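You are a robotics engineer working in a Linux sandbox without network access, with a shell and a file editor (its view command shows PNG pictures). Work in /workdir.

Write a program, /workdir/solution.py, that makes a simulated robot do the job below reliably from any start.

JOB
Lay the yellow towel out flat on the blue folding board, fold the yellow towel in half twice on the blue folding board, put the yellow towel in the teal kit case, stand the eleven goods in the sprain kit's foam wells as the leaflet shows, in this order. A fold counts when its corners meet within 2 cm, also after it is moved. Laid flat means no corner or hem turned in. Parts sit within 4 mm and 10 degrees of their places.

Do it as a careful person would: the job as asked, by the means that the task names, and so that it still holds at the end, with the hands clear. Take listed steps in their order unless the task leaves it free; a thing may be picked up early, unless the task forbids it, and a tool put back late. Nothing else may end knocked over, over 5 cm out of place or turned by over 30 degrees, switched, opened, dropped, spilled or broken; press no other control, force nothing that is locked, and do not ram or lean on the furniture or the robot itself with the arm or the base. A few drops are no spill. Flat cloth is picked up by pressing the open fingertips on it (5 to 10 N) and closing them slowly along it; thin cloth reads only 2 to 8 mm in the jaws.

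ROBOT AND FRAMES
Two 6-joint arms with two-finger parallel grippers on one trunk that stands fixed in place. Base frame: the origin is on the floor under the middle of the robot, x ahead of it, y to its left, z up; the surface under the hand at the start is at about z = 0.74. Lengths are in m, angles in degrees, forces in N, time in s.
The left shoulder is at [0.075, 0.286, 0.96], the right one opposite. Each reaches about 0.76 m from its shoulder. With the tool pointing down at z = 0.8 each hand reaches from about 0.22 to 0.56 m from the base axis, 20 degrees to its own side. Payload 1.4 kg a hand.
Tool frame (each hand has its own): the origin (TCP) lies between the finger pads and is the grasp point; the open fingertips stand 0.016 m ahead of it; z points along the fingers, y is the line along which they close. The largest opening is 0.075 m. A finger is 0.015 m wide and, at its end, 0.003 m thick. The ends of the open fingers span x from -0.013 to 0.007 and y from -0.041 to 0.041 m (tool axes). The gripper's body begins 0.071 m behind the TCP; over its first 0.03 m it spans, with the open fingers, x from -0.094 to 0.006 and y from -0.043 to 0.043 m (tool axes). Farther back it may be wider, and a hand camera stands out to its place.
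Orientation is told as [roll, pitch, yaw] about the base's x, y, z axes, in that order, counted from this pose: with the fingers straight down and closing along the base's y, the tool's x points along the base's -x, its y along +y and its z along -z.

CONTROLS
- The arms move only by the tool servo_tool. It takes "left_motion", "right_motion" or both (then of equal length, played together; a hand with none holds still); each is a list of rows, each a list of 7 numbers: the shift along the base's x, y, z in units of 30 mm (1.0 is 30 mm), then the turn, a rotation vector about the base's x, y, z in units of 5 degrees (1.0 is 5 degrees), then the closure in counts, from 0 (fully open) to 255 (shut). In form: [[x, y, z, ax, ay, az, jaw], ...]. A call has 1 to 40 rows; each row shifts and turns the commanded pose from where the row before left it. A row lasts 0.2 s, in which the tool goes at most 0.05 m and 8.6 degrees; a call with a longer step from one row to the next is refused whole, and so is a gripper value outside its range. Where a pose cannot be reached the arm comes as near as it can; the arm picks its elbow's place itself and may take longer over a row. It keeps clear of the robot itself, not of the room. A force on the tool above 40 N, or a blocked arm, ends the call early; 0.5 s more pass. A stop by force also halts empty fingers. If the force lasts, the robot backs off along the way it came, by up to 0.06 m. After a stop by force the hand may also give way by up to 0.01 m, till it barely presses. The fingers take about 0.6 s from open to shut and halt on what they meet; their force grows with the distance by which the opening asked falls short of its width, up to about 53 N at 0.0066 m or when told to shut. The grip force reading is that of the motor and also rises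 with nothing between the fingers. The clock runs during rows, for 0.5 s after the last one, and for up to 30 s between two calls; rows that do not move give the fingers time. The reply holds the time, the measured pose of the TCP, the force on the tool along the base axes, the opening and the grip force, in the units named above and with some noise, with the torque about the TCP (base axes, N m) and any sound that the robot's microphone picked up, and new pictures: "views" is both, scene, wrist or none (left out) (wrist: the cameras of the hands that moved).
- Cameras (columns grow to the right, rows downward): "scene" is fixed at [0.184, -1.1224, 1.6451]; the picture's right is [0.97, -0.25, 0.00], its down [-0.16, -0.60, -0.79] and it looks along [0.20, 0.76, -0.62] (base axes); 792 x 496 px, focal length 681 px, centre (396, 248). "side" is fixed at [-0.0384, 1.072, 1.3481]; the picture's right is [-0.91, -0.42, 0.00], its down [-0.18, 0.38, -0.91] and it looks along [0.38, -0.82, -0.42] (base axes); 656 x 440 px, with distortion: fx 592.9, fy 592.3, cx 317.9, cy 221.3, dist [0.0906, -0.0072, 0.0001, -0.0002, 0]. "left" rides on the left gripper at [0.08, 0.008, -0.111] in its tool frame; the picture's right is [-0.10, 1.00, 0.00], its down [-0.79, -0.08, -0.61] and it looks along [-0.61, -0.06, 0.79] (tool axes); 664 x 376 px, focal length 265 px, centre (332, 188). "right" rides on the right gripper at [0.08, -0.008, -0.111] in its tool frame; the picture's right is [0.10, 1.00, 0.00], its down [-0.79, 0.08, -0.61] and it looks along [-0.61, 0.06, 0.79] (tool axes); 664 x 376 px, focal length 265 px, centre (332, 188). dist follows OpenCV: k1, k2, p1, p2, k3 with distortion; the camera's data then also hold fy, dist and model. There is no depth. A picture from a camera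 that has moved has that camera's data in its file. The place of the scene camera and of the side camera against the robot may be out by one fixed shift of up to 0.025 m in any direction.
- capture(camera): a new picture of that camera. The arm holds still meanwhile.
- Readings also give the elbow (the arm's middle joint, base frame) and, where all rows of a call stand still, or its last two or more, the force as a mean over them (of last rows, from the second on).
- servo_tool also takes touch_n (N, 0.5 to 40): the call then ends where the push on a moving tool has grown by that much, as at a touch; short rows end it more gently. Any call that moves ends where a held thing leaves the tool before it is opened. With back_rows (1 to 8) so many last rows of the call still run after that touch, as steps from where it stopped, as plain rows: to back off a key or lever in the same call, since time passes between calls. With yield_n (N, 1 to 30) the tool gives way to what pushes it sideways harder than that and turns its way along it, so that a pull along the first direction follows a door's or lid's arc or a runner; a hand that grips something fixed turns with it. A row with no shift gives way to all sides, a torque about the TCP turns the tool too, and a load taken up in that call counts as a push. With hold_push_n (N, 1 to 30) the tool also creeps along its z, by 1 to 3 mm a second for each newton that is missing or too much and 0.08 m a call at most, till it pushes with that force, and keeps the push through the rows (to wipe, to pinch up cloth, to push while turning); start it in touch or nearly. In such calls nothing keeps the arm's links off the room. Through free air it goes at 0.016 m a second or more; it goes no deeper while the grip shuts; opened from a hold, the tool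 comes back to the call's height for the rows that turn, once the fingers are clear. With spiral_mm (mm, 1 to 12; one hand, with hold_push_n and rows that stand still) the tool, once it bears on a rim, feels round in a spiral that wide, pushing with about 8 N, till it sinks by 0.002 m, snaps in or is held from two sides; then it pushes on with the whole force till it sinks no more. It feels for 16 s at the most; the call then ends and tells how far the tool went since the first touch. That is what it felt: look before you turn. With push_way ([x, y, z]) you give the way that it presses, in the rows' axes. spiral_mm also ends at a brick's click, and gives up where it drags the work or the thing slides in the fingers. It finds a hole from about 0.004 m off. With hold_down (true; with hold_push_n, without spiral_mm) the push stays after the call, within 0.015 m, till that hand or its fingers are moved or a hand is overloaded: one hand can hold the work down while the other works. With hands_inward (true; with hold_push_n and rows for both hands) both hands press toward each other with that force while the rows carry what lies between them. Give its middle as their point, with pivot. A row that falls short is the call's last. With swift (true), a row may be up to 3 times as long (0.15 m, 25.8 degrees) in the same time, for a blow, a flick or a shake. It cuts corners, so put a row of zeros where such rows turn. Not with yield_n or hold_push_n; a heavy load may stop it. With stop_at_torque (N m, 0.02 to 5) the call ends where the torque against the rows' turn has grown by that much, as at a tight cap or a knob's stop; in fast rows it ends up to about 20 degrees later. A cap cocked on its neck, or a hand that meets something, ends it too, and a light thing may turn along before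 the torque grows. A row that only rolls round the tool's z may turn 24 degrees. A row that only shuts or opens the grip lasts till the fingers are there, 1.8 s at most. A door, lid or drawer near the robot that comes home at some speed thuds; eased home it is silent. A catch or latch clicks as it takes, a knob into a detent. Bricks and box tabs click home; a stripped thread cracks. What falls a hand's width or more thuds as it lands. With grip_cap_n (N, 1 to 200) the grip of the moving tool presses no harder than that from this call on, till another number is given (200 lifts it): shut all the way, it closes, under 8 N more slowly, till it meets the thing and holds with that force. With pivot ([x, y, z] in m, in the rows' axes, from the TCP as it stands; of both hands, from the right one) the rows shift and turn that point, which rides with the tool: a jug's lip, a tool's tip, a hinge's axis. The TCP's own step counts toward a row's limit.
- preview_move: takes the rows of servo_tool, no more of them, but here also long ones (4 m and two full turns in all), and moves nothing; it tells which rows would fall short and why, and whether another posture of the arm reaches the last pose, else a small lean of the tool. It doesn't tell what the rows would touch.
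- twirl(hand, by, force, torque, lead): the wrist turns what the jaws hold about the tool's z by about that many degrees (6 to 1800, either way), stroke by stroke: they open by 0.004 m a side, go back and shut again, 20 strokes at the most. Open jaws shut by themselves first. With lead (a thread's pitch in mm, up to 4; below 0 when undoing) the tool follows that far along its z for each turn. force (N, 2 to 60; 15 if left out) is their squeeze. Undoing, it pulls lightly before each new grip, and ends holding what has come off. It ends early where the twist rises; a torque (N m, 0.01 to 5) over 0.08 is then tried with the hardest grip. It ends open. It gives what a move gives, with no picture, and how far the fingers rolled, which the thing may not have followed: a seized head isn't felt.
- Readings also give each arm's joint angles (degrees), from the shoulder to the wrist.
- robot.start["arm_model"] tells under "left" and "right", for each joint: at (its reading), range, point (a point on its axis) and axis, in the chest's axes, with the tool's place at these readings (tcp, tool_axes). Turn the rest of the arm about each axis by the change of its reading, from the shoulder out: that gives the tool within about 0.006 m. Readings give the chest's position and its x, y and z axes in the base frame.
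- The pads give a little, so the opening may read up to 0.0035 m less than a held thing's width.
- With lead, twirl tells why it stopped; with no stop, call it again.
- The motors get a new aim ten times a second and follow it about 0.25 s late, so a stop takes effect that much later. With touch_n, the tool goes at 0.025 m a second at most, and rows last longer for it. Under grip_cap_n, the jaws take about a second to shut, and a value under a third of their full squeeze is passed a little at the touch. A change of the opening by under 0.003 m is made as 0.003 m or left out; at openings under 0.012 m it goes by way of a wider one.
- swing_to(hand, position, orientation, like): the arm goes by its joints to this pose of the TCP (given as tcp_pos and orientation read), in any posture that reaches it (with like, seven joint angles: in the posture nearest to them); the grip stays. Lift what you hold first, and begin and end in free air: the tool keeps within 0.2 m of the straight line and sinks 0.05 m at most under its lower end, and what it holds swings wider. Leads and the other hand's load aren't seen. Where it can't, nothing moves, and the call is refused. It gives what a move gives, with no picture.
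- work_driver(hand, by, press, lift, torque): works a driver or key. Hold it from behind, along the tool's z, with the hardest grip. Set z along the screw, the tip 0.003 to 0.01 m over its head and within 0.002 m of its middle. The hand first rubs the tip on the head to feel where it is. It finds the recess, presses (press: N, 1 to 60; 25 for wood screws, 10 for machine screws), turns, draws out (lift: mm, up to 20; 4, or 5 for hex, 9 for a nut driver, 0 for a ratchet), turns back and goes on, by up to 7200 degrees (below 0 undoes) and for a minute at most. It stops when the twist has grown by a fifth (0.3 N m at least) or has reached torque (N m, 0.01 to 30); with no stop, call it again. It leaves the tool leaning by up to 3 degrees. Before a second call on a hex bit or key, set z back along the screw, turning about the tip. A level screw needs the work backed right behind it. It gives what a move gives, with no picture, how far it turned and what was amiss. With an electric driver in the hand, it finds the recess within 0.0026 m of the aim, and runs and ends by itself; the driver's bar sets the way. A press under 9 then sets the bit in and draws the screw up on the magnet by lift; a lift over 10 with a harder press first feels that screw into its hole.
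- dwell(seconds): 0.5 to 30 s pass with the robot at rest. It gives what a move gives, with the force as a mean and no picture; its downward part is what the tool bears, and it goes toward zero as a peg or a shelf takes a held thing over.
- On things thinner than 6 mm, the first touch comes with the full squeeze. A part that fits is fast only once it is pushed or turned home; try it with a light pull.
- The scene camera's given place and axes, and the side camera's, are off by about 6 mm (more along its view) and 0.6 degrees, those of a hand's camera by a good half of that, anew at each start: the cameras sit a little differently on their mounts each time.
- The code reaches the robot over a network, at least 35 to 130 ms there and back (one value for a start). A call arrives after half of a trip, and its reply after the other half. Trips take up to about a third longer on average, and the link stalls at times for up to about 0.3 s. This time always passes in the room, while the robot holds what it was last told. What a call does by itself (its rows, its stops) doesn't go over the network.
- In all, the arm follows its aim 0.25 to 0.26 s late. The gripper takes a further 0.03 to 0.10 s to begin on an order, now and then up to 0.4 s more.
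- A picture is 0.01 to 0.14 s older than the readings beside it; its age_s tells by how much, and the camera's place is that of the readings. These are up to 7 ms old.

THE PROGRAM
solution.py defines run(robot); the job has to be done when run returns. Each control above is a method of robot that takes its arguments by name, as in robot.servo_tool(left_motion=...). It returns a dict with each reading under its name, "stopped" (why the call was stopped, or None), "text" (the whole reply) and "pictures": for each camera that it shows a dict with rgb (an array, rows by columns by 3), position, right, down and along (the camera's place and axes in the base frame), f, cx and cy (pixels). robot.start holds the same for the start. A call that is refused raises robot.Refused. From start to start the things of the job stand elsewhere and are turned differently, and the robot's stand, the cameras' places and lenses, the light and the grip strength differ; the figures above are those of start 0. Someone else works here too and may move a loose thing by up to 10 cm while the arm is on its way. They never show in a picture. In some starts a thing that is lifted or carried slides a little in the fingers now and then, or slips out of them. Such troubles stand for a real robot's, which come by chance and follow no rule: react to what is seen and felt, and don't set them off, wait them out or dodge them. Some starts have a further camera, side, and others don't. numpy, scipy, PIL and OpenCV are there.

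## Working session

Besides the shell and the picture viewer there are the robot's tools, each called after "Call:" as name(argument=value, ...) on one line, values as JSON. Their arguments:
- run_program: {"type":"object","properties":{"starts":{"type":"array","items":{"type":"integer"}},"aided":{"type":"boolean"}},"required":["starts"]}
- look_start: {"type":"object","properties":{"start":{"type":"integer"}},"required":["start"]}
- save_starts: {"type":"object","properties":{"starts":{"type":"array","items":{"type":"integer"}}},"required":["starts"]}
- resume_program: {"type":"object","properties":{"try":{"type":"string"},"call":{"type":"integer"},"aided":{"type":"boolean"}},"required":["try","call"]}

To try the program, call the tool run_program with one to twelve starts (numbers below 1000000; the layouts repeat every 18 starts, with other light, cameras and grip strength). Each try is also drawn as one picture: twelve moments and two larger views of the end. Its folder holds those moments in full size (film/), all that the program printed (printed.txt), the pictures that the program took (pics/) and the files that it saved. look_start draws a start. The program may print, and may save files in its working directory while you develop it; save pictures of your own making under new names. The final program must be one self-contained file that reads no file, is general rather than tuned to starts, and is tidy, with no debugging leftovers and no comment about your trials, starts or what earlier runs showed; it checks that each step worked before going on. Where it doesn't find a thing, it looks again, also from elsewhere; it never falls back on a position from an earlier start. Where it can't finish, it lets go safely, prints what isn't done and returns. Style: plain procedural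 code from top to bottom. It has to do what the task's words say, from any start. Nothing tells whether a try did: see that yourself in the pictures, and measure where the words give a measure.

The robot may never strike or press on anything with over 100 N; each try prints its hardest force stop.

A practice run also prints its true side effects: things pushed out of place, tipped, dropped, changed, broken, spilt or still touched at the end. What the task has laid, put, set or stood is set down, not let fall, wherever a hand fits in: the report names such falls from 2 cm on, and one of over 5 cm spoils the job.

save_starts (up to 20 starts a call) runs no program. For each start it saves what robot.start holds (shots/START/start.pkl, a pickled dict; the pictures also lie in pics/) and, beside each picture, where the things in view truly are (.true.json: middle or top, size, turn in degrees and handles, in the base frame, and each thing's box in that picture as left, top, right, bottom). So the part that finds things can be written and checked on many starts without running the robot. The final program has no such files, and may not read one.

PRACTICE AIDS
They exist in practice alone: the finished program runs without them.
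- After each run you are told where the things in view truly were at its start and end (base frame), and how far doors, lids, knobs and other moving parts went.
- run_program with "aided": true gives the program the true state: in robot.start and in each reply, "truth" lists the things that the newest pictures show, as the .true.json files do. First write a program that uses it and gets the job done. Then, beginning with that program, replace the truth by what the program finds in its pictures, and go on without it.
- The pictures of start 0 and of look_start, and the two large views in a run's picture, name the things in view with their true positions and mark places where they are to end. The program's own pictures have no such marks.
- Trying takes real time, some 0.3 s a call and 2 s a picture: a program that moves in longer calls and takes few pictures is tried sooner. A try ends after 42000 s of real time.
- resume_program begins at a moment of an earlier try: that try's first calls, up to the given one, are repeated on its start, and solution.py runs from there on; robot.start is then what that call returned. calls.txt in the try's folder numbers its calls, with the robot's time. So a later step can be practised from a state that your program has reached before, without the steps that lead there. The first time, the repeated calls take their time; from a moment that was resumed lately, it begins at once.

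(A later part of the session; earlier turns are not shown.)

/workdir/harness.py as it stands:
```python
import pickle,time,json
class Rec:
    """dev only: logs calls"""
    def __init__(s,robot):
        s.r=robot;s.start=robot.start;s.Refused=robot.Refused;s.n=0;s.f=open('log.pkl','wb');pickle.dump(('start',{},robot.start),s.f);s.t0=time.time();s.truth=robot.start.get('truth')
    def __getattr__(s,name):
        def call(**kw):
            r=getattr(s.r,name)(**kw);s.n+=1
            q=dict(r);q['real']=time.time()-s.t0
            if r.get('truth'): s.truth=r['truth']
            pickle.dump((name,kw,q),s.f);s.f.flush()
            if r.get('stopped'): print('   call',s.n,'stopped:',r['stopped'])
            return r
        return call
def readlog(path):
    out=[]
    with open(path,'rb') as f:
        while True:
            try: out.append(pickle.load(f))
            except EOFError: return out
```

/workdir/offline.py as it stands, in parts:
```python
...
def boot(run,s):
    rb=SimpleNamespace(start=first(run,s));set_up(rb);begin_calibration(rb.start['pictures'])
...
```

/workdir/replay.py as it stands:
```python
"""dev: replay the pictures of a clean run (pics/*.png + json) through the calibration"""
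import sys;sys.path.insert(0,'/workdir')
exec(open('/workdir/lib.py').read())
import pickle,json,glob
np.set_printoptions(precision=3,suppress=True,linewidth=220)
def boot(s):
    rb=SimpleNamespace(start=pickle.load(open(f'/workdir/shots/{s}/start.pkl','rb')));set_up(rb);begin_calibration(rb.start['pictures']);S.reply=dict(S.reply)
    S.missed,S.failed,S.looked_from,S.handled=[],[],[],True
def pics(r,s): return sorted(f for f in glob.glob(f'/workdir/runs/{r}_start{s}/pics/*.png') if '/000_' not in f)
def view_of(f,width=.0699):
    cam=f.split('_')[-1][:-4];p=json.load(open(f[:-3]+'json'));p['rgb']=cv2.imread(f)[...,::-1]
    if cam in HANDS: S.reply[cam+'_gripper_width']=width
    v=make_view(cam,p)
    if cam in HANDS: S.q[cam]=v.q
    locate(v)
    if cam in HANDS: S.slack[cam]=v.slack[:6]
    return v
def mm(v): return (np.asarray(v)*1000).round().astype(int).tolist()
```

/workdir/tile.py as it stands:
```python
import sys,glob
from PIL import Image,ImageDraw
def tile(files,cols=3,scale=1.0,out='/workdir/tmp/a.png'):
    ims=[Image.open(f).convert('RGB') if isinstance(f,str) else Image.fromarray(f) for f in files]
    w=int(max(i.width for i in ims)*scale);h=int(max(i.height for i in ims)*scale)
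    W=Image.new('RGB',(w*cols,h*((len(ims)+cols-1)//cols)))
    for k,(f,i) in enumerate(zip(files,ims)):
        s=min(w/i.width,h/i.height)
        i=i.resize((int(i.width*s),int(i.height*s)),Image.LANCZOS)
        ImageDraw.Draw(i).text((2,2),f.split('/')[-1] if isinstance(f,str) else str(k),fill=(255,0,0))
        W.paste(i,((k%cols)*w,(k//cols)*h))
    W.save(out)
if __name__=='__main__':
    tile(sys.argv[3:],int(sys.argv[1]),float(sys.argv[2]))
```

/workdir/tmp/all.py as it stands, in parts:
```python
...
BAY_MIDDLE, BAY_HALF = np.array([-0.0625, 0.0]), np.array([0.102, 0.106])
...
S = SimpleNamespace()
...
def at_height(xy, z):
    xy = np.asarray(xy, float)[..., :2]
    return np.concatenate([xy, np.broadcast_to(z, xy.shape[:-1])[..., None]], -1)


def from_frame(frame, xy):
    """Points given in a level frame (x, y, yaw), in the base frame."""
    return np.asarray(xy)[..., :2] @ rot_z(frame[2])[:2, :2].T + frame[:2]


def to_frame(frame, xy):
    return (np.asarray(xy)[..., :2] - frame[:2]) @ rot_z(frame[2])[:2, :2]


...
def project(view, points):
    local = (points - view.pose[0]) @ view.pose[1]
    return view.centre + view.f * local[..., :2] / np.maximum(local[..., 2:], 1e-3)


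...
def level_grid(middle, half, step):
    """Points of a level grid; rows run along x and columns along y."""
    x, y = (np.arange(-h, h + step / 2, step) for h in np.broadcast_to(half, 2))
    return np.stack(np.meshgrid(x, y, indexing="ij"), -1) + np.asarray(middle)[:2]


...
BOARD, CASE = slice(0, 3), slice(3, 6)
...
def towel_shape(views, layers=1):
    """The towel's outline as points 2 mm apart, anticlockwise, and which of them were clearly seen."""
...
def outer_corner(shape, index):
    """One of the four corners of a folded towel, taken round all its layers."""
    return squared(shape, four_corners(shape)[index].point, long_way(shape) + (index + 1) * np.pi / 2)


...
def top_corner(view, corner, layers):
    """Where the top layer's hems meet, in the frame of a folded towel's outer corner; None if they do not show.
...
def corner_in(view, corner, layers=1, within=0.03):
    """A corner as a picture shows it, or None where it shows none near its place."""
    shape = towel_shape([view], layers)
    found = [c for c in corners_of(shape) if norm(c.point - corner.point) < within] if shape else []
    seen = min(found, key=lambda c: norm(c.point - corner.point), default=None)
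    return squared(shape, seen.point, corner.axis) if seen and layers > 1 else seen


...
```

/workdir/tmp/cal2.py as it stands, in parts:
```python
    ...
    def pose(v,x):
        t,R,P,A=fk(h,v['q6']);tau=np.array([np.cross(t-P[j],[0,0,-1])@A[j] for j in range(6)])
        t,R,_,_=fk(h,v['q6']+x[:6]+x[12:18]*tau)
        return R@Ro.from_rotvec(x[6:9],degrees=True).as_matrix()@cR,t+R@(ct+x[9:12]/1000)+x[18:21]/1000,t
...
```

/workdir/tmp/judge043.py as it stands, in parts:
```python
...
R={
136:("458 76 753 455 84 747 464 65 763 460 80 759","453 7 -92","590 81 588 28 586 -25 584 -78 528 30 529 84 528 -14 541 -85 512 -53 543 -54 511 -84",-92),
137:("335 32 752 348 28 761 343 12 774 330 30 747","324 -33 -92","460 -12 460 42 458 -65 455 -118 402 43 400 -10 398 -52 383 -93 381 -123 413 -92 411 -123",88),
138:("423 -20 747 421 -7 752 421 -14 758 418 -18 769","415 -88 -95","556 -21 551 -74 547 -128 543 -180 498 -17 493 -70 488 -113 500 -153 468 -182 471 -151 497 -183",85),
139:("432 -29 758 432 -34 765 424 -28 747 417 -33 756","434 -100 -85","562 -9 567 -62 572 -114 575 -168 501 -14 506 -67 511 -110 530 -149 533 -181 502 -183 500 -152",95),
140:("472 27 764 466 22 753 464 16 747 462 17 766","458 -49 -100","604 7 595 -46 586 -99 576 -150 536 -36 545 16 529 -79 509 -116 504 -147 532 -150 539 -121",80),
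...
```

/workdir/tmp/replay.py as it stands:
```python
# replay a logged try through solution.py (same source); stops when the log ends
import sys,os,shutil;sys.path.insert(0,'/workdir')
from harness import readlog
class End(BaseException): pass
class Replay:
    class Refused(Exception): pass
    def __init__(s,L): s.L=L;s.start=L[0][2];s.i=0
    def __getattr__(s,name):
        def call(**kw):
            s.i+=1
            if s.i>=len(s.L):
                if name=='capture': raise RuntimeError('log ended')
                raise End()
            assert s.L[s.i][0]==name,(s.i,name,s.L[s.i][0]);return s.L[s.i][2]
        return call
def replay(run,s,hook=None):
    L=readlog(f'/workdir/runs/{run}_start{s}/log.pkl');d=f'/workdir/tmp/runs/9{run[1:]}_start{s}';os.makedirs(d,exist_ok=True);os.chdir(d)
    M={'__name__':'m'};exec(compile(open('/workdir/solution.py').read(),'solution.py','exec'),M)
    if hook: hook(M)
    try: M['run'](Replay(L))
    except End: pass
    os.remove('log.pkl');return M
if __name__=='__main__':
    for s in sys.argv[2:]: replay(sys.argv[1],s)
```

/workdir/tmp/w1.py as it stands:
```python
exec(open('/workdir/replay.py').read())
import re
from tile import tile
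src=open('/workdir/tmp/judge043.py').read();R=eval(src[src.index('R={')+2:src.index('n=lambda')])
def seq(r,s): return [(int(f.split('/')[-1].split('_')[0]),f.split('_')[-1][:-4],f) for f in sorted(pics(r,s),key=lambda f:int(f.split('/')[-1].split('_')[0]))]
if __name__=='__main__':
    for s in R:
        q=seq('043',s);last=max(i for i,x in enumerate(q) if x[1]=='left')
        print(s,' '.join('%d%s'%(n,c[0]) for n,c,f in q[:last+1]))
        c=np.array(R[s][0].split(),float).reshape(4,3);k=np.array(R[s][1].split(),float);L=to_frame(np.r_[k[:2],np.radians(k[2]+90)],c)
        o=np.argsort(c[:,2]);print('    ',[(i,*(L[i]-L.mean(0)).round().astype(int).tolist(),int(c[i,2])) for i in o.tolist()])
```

```bash
cd /workdir && cat towdev.py; cat devlib.py; ls tmp/*.py | tr '\n' ' '; cat tmp/u1.py; ls runs | sed 's/_start.*//' | uniq -c
```

```text
# dev wrappers for the towel: log every survey / pinch / miss with the truth. Logging never raises.
import re,contextlib
LIMIT=[125*60]
@contextlib.contextmanager
def safe():
    try: yield
    except Exception: P('DEVERR',traceback.format_exc()[-300:].replace('\n',' '))
def slim(v): return dict(camera=v.camera,rgb=v.rgb.astype(np.uint8),pose=v.pose,f=v.f,centre=v.centre,hidden=v.hidden>0,located=getattr(v,'located',0),gain=(cv2.GaussianBlur(v.rgb,(0,0),.7)[100,300]+2)/v.shade[100,300])
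def xygap():
    C=corners_true();D=norm((C[:,None]-C)[...,:2])*1000;return np.sort(D[np.triu_indices(4,1)]).round().astype(int)
def CT(): return ((corners_true()-[0,0,.746])*1000).round().astype(int).tolist()
def wrapper(name):
    def deco(f):
        old=globals()[name];globals()[name]=lambda *a,**k:f(old,*a,**k)
    return deco
DEV=SimpleNamespace(stage=-1,n=0,flip=None,mid=[])
@wrapper('survey_towel')
def _(old,hand,points,layers=1,wanted=None):
    if wanted is None and layers==1 and time.time()-S.robot.t0>LIMIT[0]: raise Stuck('dev time')
    shape=old(hand,points,layers,wanted)
    with safe():
        T=true_towel();NOTE[0]+=1;tag=('tail' if hand=='right' else 'apex') if wanted else 'bay' if layers==4 and shape.outline[:,1].mean()<S.x[BOARD][1]-.2 else 'L%d'%layers
        r=cv2.minAreaRect(shape.outline.astype(np.float32))
        P('\n[%s m%d c%d t%d r%d sp%.2f/%s v%s]'%(tag,NOTE[0],S.robot.n,S.reply['clock'],(time.time()-S.robot.t0)/60,shape.spread,T['lies_open'],''.join(str(int(v.located)) for v in shape.views)),*((xygap()[[1,5]],CT(),np.round(r[1],3)) if layers>1 else ()))
        cv2.imwrite('m%02d.png'%NOTE[0],map_image(shape,[c.point for c in corners_of(shape) if c.clean],T,'%d.%d %s %s'%(start_no(),NOTE[0],tag,T['lies_open']))[...,::-1])
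        if wanted is None:
            extra=[]
            if False:
                for i in (2,1)[:1+(layers==2)]:
                    c=four_corners(shape)[i].point
                    with safe(): extra.append(slim(look_at('left',at_height(patch(c,.04),BOARD_Z+.015),BOARD_Z+.085,[])))
            pickle.dump(dict(views=[slim(v) for v in shape.views],extra=extra,T=T,x=S.x,layers=layers,size=getattr(S,'size',None)),open('s%02d.pkl'%NOTE[0],'wb'));snapshot('snap%03d.pkl'%S.robot.n) if layers>1 or shape.spread>.94 else 0
    return shape
@wrapper('press_and_close')
def _(old,grips):
    old(grips)
    with safe(): P('close',*['%s %.1f t%d s%d,%d z%d'%(h[0],opening(h)*1000,np.arccos(-g.pose[1][2,2])/DEG,*to_frame(np.r_[g.spot,heading_of(g.inward)],g.tip)*1000,(g.tip[2]-BOARD_Z)*1000) for h,g in grips.items()])
@wrapper('pinch')
def _(old,grips):
    with safe(): P('before',CT())
    old(grips)
    with safe(): S.robot.capture(camera='scene');P('after',CT());P('held',*['%s %.1f d%s'%(h[0],opening(h)*1000,np.sort((norm(corners_true()-tip_of(h))*1000).round().astype(int))[:2]) for h in grips])
@wrapper('give_up_grips')
def _(old):
    DEV.flip=None
    with safe():
        if sys.exc_info()[1]: P('MISSED',sys.exc_info()[1],(S.reply['stopped'] or '')[:70],re.findall(r'out of reach[^\n]*',S.reply['text'])[:1],[opening(h) for h in HANDS])
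    old()
@wrapper('flip')
def _(old,grips,goals,layers,offset):
    with safe(): P('flip',layers,[(h[0],(g.corner*1000).round(),((g.spot-g.corner)*1000).round(),(goals[h].point*1000).round()) for h,g in grips.items()])
    DEV.flip=goals;DEV.mid=[];old(grips,goals,layers,offset)
@wrapper('let_go')
def _(old,hands,sweep=(0,0)):
    if DEV.flip:
        with safe(): S.robot.capture(camera='scene')
        with safe(): P('end',[(h[0],(tip_of(h)*1000).round(),(DEV.flip[h].point*1000).round()) for h in hands if h in DEV.flip],CT())
        P('mid',DEV.mid);DEV.flip=None
    old(hands,sweep)
@wrapper('corner_in')
def _(old,view,corner,layers=1,within=.03):
    r=old(view,corner,layers,within)
    with safe():
        if DEV.flip: DEV.mid.append((view.camera[0],r and (r.point*1000).round().tolist(),CT()))
    return r
@wrapper('top_corner')
def _(old,view,corner,layers):
    r=old(view,corner,layers)
    with safe():
        DEV.n+=1;pickle.dump(dict(view=slim(view),T=true_towel(),x=S.x,point=corner.point,axis=corner.axis,layers=layers,top=r),open('h%02d.pkl'%DEV.n,'wb'))
        C=corners_true();C=C[np.argsort(norm(C[:,:2]-corner.point))[:layers]];C=to_frame(np.r_[corner.point,corner.axis],C[np.argsort(C[:,2])])
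        P('top h%d'%DEV.n,None if r is None else (r*1000).round(),'true %d'%(norm(C[:,None]-C).max()*1000),(C*1000).round().astype(int).tolist())
    return r
@wrapper('corner_gap')
def _(old,shape,index,layers):
    r=old(shape,index,layers);P('gap %.1f'%(r*1000));return r
@wrapper('has_reached')
def _(old,stage,shape):
    r=old(stage,shape)
    with safe():
        if stage>0: P('stage',stage,bool(r))
    if stage==3 and r and DEV.__dict__.get('force',0)>0: DEV.force-=1;P('FORCED');return False
    return r
@wrapper('look')
def _(old,camera):
    DEV.view=old(camera);return DEV.view
import sys,os,pickle,traceback
from harness import *
np.set_printoptions(precision=3,suppress=True,linewidth=220)
F=open('dev.txt','w') if '/runs/' in os.getcwd() else sys.stdout
def P(*a): print(*a,file=F,flush=True)
def start_no(): return int(os.getcwd().split('start')[-1].split('_')[0])
def true_towel():
    T=[t for t in (S.robot.truth or []) if 'towel' in t['name']]
    return T[0] if T else None
def map_image(shape,marks=(),T=None,title=''):
    g=level_grid(from_frame(S.x[CASE],BAY_MIDDLE) if 'bay' in title else S.x[BOARD],.23,.0015)[::-1,::-1];im=np.zeros(g.shape[:2]+(3,),np.float32)
    for v in shape.views[::-1]:
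        uv=project(v,at_height(g,BOARD_Z+.002));m=in_sight(v,uv);im[m]=sample(v.rgb,uv)[m]
    im=np.ascontiguousarray(im.astype(np.uint8));px=lambda p:tuple(np.round((g[0,0]-np.asarray(p)[:2])[::-1]/.0015).astype(int).tolist())
    for p,c in zip(shape.outline[::2],shape.clear[::2]): cv2.circle(im,px(p),0,(0,255,0) if c else (255,0,255))
    for p in marks: cv2.drawMarker(im,px(p),(255,255,255),0,9)
    if T:
        for k,p in enumerate(T['own_corners']): cv2.circle(im,px(p),4,(255,0,0));cv2.putText(im,'%d:%d'%(k,p[2]*1000-746),tuple(np.array(px(p))+5),0,.35,(255,255,255))
    cv2.putText(im,title,(3,12),0,.42,(255,80,80));return im
NOTE=[0]
def note(tag,shape=None,marks=()):
    T=true_towel();NOTE[0]+=1
    P(tag,'call',S.robot.n,'t',S.reply['clock'],'real %d'%(time.time()-S.robot.t0),'open',[opening(h) for h in HANDS],'spread %.2f views %s clear %.2f'%(shape.spread,[int(v.located) for v in shape.views],shape.clear.mean()) if shape else '',T and (T['lies_open'],T['own_corners']))
    if shape is not None: cv2.imwrite('m%02d.png'%NOTE[0],map_image(shape,marks,T,'%d %s %s'%(start_no(),tag,T and T['lies_open']))[...,::-1])
def snapshot(path=None):
    d={k:v for k,v in S.__dict__.items() if k!='robot'};d['_truth']=S.robot.truth;d['_n']=S.robot.n
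    d['reply']={k:v for k,v in d['reply'].items() if k not in('pictures','arm_model')}
    pickle.dump(d,open(path or 'snap%03d.pkl'%S.robot.n,'wb'));P('snapshot',S.robot.n)
def restore(robot,path):
    S.__dict__.clear();d=pickle.load(open('/workdir/runs/'+path,'rb'));S.robot=robot;robot.truth=d.pop('_truth');robot.n=d.pop('_n');S.__dict__.update(d)
def run_no(): return int(os.path.basename(os.getcwd()).split('_')[0])
def shot(cam,tag):
    p=S.robot.capture(camera=cam)['pictures'][cam];NOTE[0]+=1;im=np.ascontiguousarray(p['rgb'][...,::-1])
    if cam in HANDS: im=im[68:,178:486]
    cv2.putText(im,'%d %s %s'%(run_no(),cam,tag),(3,12),0,.42,(80,80,255));cv2.imwrite('m%02d.png'%NOTE[0],im)
def corners_true(): return np.array(true_towel()['own_corners'])
def report(tag,hands):
    S.robot.capture(camera='scene')
    P('  ',tag,[(h,np.sort((norm(corners_true()-tip_of(h))*1000).round())[:2],opening(h)) for h in hands])
def gaps(tag,shape):
    C=corners_true();D=norm(C[:,None]-C)*1000
    r=cv2.minAreaRect(shape.outline.astype(np.float32))
    P('GAPS',tag,np.sort(D[np.triu_indices(4,1)]).round(),'xy',np.sort(norm((C[:,None]-C)[...,:2])[np.triu_indices(4,1)]*1000).round()[[1,5]],((C-[0,0,.746])*1000).round().astype(int).tolist(),'rect',np.round(r[1],4),'sides',sides_of(four_corners(shape)))
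def resume(robot,snap,n=None):
    restore(robot,snap);take_readings(robot.start)
    if n: robot.n=n
    for h in HANDS:
        S.aim[h]=forward(h,S.q[h]);S.doubt[h][:,0,0]+=(2*DEG)**2;S.jaw[h]=OPEN if opening(h)>.07 else opening(h) if opening(h)>.012 else 0
def wide(cam,tag):
    p=S.robot.capture(camera=cam)['pictures'][cam];NOTE[0]+=1;im=np.ascontiguousarray(p['rgb'][...,::-1])
    im=im[100:300,232:432] if cam in HANDS else im
    im=cv2.resize(im,(308,308),interpolation=cv2.INTER_CUBIC)
    cv2.putText(im,'%d %s %s'%(run_no(),cam,tag),(3,12),0,.42,(80,80,255));cv2.imwrite('m%02d.png'%NOTE[0],im)
def watch(cam,point,half,tag):
    v=make_view(cam,S.robot.capture(camera=cam)['pictures'][cam]);NOTE[0]+=1
    uv=project(v,np.asarray(point,float));r=max(half*v.f/norm(point-v.pose[0]),12)
    im=cv2.resize(cv2.getRectSubPix(v.rgb,(int(2*r),int(2*r)),tuple(uv.tolist())),(308,308),interpolation=cv2.INTER_CUBIC).clip(0,255).astype(np.uint8)[...,::-1].copy()
    cv2.putText(im,'%d %s %s'%(run_no(),cam,tag),(3,12),0,.42,(80,80,255));cv2.imwrite('m%02d.png'%NOTE[0],im)
def full(cam,tag):
    p=S.robot.capture(camera=cam)['pictures'][cam];NOTE[0]+=1;im=cv2.resize(np.ascontiguousarray(p['rgb'][:300,150:514,::-1]),(308,308),interpolation=cv2.INTER_AREA)
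    cv2.putText(im,'%d %s %s'%(run_no(),cam,tag),(3,12),0,.42,(80,80,255));cv2.imwrite('m%02d.png'%NOTE[0],im)
tmp/all.py tmp/avoid.py tmp/b1.py tmp/b2.py tmp/b3.py tmp/b4.py tmp/c1.py tmp/cal1.py tmp/cal2.py tmp/cal3.py tmp/cal4.py tmp/cal5.py tmp/cal6.py tmp/cal7.py tmp/col.py tmp/dry.py tmp/dry2.py tmp/dryg.py tmp/dryr.py tmp/ed1.py tmp/ed2.py tmp/ed3.py tmp/ed4.py tmp/ed5.py tmp/ed6.py tmp/ed7.py tmp/ex1.py tmp/ex2.py tmp/ex3.py tmp/ex4.py tmp/ex5.py tmp/ex6.py tmp/ex7.py tmp/ex8.py tmp/ex9.py tmp/exp1.py tmp/exp2.py tmp/exp3.py tmp/f3.py tmp/f4.py tmp/fb1.py tmp/fb2.py tmp/fb3.py tmp/fb4.py tmp/fb5.py tmp/fb6.py tmp/fb7.py tmp/fb8.py tmp/fb9.py tmp/fc1.py tmp/fc2.py tmp/fc3.py tmp/fc4.py tmp/feas.py tmp/fg.py tmp/fg2.py tmp/flow.py tmp/flow2.py tmp/fr1.py tmp/fr2.py tmp/fr3.py tmp/fr4.py tmp/g1.py tmp/g9.py tmp/g_goods_v1.py tmp/gooddev_v1.py tmp/h1.py tmp/h2.py tmp/h3.py tmp/h4.py tmp/h5.py tmp/h6.py tmp/h7.py tmp/hh.py tmp/hm.py tmp/ins1.py tmp/ins2.py tmp/ins3.py tmp/ins4.py tmp/judge042.py tmp/judge043.py tmp/k1.py tmp/kin0.py tmp/lay.py tmp/mt1.py tmp/mt2.py tmp/ov.py tmp/p1.py tmp/p2.py tmp/q.py tmp/q1.py tmp/q10.py tmp/q2.py tmp/q3.py tmp/q4.py tmp/q5.py tmp/q6.py tmp/q7.py tmp/q8.py tmp/q9.py tmp/r1.py tmp/r2.py tmp/r3.py tmp/r4.py tmp/r5.py tmp/r6.py tmp/r7.py tmp/r74.py tmp/reach1.py tmp/rect.py tmp/replay.py tmp/rerun.py tmp/st1.py tmp/st2.py tmp/st3.py tmp/stats.py tmp/sw1.py tmp/sw2.py tmp/sw3.py tmp/sw4.py tmp/t1.py tmp/t2.py tmp/t3.py tmp/t4.py tmp/t5.py tmp/tips.py tmp/tr.py tmp/tr2.py tmp/tr3.py tmp/tr4.py tmp/u1.py tmp/u2.py tmp/u3.py tmp/u4.py tmp/u5.py tmp/u6.py tmp/u7.py tmp/u8.py tmp/v1.py tmp/v2.py tmp/v3.py tmp/v4.py tmp/v5.py tmp/v6.py tmp/v7.py tmp/v8.py tmp/w1.py import sys,re,glob,ast,numpy as np
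rows=[]
for run in sys.argv[1:]:
  for d in sorted(glob.glob(f'/workdir/runs/{run}_start*'),key=lambda s:int(s.split('start')[-1])):
    last=None;l2=None;l4=None
    for l in open(d+'/dev.txt'):
        m=re.match(r'\[(L2|L4|bay|L1) m(\d+) .*?\] ?(?:\[[^\]]*\] (\[\[.*\]\]))?',l)
        if not m: continue
        if m[1]=='L1': l2=l4=None;continue
        C=np.array(ast.literal_eval(m[3]),float)
        if m[1]=='L2':
            o=np.argsort(C[:,1]);R=o[:2][np.argsort(C[o[:2],2])];L=o[2:][np.argsort(C[o[2:],2])]
            w=C[L[0],:2]-C[R[0],:2];w/=np.linalg.norm(w);F=np.array([[w[1],-w[0]],w]).T
            l2=dict(s=d.split('start')[-1],m=m[2],idx=[L[0],L[1],R[1],R[0]],r=(C[R[1],:2]-C[R[0],:2])@F,l=(C[L[1],:2]-C[L[0],:2])@F,F=F,len=np.linalg.norm(C[L[0],:2]-C[R[0],:2]));rows.append(l2)
        elif l2 is not None:
            l2[m[1]]=(C[l2['idx'],:2]-C[l2['idx'][1],:2])@l2['F']
np.set_printoptions(precision=1,suppress=True,linewidth=200)
f=lambda a:' '.join('%4d'%round(x) for x in np.ravel(a))
for r in rows:
    if 'L4' in r: P=r['L4'];print('%4s %3s len %d R'%(r['s'],r['m'],r['len']),f(r['r']),'| L',f(r['l']),'|| L0',f(P[0]),' L2',f(P[2]),' L3',f(P[3]),' L3-L2',f(P[3]-P[2]),'gap %d'%np.linalg.norm(P[:,None]-P,axis=2).max())
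    else: print('%4s %3s len %d R'%(r['s'],r['m'],r['len']),f(r['r']),'| L',f(r['l']))
A=np.array([np.r_[r['r'],r['l'],r['L4'][0],r['L4'][2],r['L4'][3],r['L4'][3]-r['L4'][2]] for r in rows if 'L4' in r])
print(np.median(A,0));print(1.48*np.median(abs(A-np.median(A,0)),0))
import pickle;pickle.dump(rows,open('/workdir/tmp/u1.pkl','wb'))
      1 002
      4 003
      4 004
     12 005
      1 006
      1 007
      1 008
      1 009
     12 010
      1 011
      1 012
      1 013
      1 014
      1 015
      1 016
      1 017
      1 018
      1 019
      1 020
     12 021
     12 022
     12 023
     12 024
     12 025
     12 026
     12 027
     12 028
     12 029
     12 031
      8 033
      8 034
     12 035
     12 040
      1 041
     12 042
     12 043
      1 snaps
```

```bash
cd /workdir && cat > tmp/w2.py <<'E'
exec(open('/workdir/tmp/w1.py').read().split("if __name__")[0])
def slim(v): return dict(camera=v.camera,rgb=v.rgb.astype(np.uint8),pose=v.pose,f=v.f,centre=v.centre,hidden=v.hidden>0,located=getattr(v,'located',0),shade=v.shade.astype(np.float16),yellow=v.yellow,blue=v.blue,teal=v.teal,pale=v.pale)
for s in map(int,sys.argv[1:]):
    boot(s);q=seq('043',s);last=max(i for i,x in enumerate(q) if x[1]=='left');out={}
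    for n,c,f in q[:last+1]:
        v=view_of(f)
        if c=='left' and n>q[last][0]-75: out[n]=(slim(v),S.x.copy())
    pickle.dump(out,open(f'/workdir/tmp/w2_{s}.pkl','wb'));print(s,list(out),flush=True)
E
(python3 tmp/w2.py 136 137 138 139 140 141 > tmp/w2a.txt 2>&1 &  python3 tmp/w2.py 142 143 144 145 146 147 > tmp/w2b.txt 2>&1; wait); cat tmp/w2a.txt tmp/w2b.txt; grep -n "def make_view" -A32 src/b_sight.py
```

```text
136 [264, 266, 268, 272, 280, 287, 289, 292, 294, 296, 302, 304, 311, 313, 315, 320, 331, 333, 335]
137 [237, 240, 244, 252, 261, 263, 265, 268, 274, 276, 281, 283, 286, 291, 302, 304, 306]
138 [356, 358, 362, 370, 376, 378, 380, 382, 384, 391, 393, 398, 400, 402, 407, 418, 420, 422]
139 [392, 395, 399, 406, 412, 415, 417, 419, 421, 427, 429, 434, 436, 438, 444, 455, 457]
140 [246, 248, 253, 260, 268, 270, 272, 274, 276, 283, 285, 290, 292, 294, 300, 311, 313, 315]
141 [232, 234, 239, 246, 253, 255, 257, 259, 261, 263, 270, 272, 277, 279, 281, 287, 298, 300, 302]
142 [83, 88, 96, 107, 109, 111, 114, 121, 123, 130, 132, 134, 140, 151, 153, 156]
143 [259, 261, 264, 269, 277, 286, 288, 290, 293, 299, 301, 306, 308, 310, 316, 327, 329, 331]
144 [446, 448, 450, 454, 461, 470, 472, 474, 476, 482, 484, 492, 495, 497, 502, 513, 515]
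145 [87, 95, 106, 108, 110, 112, 115, 122, 124, 132, 134, 136, 142, 153, 155, 158]
146 [863, 866, 870, 877, 884, 886, 888, 890, 896, 898, 904, 906, 908, 914, 925, 927, 929]
147 [221, 226, 233, 242, 244, 246, 249, 255, 257, 262, 264, 266, 272, 283, 285, 287, 289, 291, 293, 295]
98:def make_view(camera, picture):
99-    """A picture with its camera's pose and its colours taken against the table's."""
100-    view = SimpleNamespace(camera=camera, f=picture["f"], centre=np.array([picture["cx"], picture["cy"]]))
101-    view.rgb = picture["rgb"].astype(np.float32)
102-    if camera in HANDS:
103-        place, axes = given_pose(picture)
104-        axes = axes @ S.mount[camera][1].T
105-        view.q, view.play = inverse(camera, (place - axes @ S.mount[camera][0], axes)), S.play[camera].copy()
106-        view.hidden = hand_outline(camera, opening(camera))
107-    else:
108-        view.hidden = np.zeros(view.rgb.shape[:2], np.float32)
109-    view.slack = np.zeros(SLACK.size)
110-    view.pose = camera_pose(view, S.x, view.slack)
111-    balance(view)
112-    paint(view)
113-    if camera in HANDS and camera not in S.fingers_seen and opening(camera) > 0.07:
114-        see_fingers(view)
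115-        view.pose = camera_pose(view, S.x, view.slack)
116-    uv = np.mgrid[2:2 * view.centre[0]:4, 2:2 * view.centre[1]:4].T
117-    beam = grow(behind_beam(view.pose[0], view.pose[0] + 2 * rays(view, uv)), 1).astype(np.float32)
118-    view.hidden = np.maximum(view.hidden, cv2.resize(beam, view.hidden.shape[::-1]))
119-    return view
120-
121-
122-def level_grid(middle, half, step):
123-    """Points of a level grid; rows run along x and columns along y."""
124-    x, y = (np.arange(-h, h + step / 2, step) for h in np.broadcast_to(half, 2))
125-    return np.stack(np.meshgrid(x, y, indexing="ij"), -1) + np.asarray(middle)[:2]
126-
127-
128-# ------------------------------------------------------------------------------------------- calibration
129-# One Kalman filter holds the places of the board and the case, each arm's joint errors and camera mount,
130-# and the scene camera's error. Every picture of the board's or the case's edges refines it.
```

```bash
cd /workdir && cat > tmp/w3.py <<'E'
exec(open('/workdir/tmp/w1.py').read().split("if __name__")[0])
def load(s):
    out={}
    for n,(d,x) in pickle.load(open(f'/workdir/tmp/w2_{s}.pkl','rb')).items():
        v=SimpleNamespace(**d);v.rgb=v.rgb.astype(np.float32);v.shade=v.shade.astype(np.float32);v.hidden=v.hidden.astype(np.float32);out[n]=(v,x)
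    return out
def rect(v,c,z,half=.05,step=.0003,marks=(),title=''):
    g=level_grid(c,half,step)[::-1,::-1];uv=project(v,at_height(g,z))
    im=cv2.remap(v.rgb,uv[...,0].astype(np.float32),uv[...,1].astype(np.float32),cv2.INTER_CUBIC).clip(0,255).astype(np.uint8)
    for k,(p,col) in enumerate(marks):
        p=np.asarray(p,float);p=v.pose[0]+(p-v.pose[0])*(z-v.pose[0][2])/(p[2]-v.pose[0][2])
        px=tuple(np.round((g[0,0]-p[:2])[::-1]/step).astype(int).tolist());cv2.circle(im,px,3,col,1)
    cv2.putText(im,title,(3,12),0,.42,(255,0,255));return im
COL=[(255,0,0),(0,160,0),(0,0,255),(0,0,0)]
if __name__=='__main__':
    boot(136);ims=[]
    for s in R:
        V=load(s);n=max(V);v,S.x=V[n]
        c=np.array(R[s][0].split(),float).reshape(4,3)/1000;c=c[np.argsort(c[:,2])]
        sh=towel_shape([V[m][0] for m in list(V)[-3:-1]] ,4);co=outer_corner(sh,2);co=corner_in(v,co,4) or co;top=top_corner(v,co,4)
        print(s,mm(v.pose[0]-at_height(co.point,.767)),'top',top if top is None else mm(top),'true',mm(to_frame(np.r_[co.point,co.axis],c)))
        ims.append(rect(v,c.mean(0)[:2]-.01,.767,marks=[*zip(c,COL),(at_height(co.point,.767),(255,255,255))],title=str(s)))
    tile(ims,4)
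E
python3 tmp/w3.py
```

```text
136 [-14, -6, 199] top [0, -16] true [[-10, -1], [-6, -9], [-5, -4], [0, -19]]
137 [-17, -1, 230] top [-2, -15] true [[-17, -2], [-12, 0], [1, -2], [-1, -18]]
138 [-17, -5, 230] top [-3, -10] true [[2, -13], [-1, -1], [0, -8], [-3, -12]]
139 [-29, -30, 229] top [1, -8] true [[-5, -2], [-14, -5], [2, -6], [0, -11]]
140 [-37, -31, 225] top [-9, -11] true [[-8, -13], [-7, -7], [-2, 0], [-10, -12]]
141 [-18, -1, 234] top [-6, -2] true [[-6, -11], [-9, 1], [0, -4], [-4, -2]]
142 [-16, -1, 227] top [0, -11] true [[-28, -8], [-20, -6], [-5, 0], [0, -12]]
143 [-17, -4, 272] top [-10, -13] true [[1, -8], [-1, -14], [-1, -2], [-9, -14]]
144 [-105, 67, 192] top [-1, -16] true [[-12, -4], [-12, 1], [-7, 5], [-2, -10]]
145 [-15, 1, 235] top [-1, -11] true [[1, -3], [0, -3], [-3, 0], [0, -12]]
146 [-15, -3, 236] top [-1, -13] true [[-2, -6], [-2, -1], [-1, -2], [0, -14]]
147 [5, 22, 271] top [1, -15] true [[-5, -4], [-7, -2], [-2, -4], [2, -17]]
```

View /workdir/tmp/a.png

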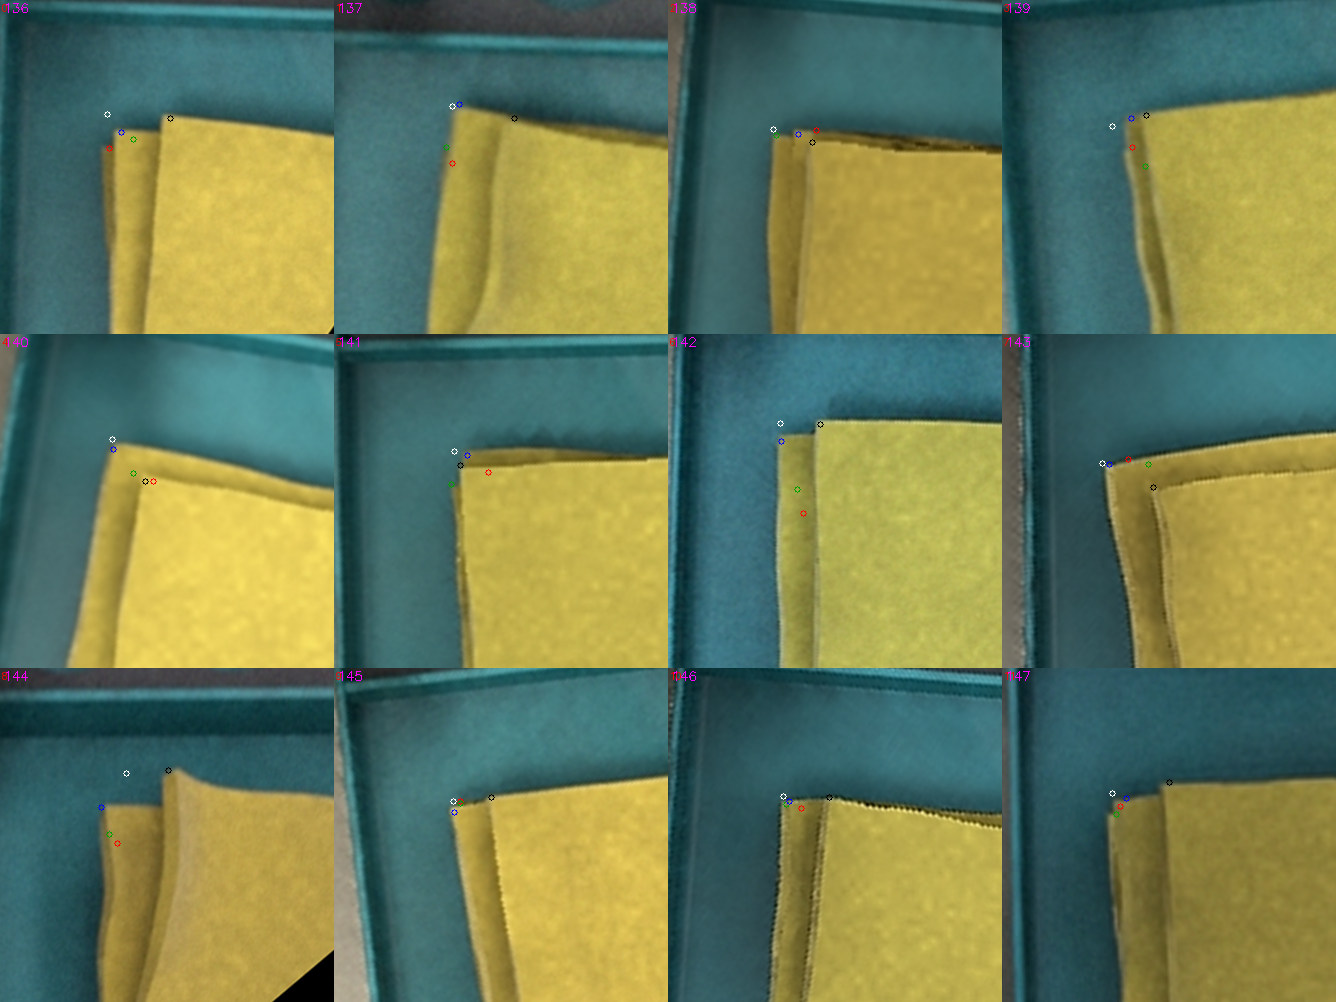

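```bash
cd /workdir && cat > tmp/w4.py <<'E'
exec(open('/workdir/tmp/w3.py').read().rsplit("if __name__",1)[0])
boot(136);ims=[]
for s,ns in {142:(109,114,123,132,140,153),137:(263,265,276,283,291,304),136:(289,294,304,313,320,333)}.items():
    V=load(s);ref=None
    for n in ns:
        v,S.x=V[n]
        if ref is None: sh=towel_shape([v],2);ref=sh.outline.mean(0)+[0,.06];o1=sh.outline
        c=ref if n!=ns[-1] else from_frame(S.x[CASE],BAY_MIDDLE)
        m=[(at_height(p,.755),(255,0,0)) for p in o1[::6]] if n!=ns[-1] else []
        ims.append(rect(v,c,.757,half=.11,step=.00075,marks=m,title='%d %d'%(s,n)))
tile(ims,6)
E
python3 tmp/w4.py
```

```text
(no output)
```

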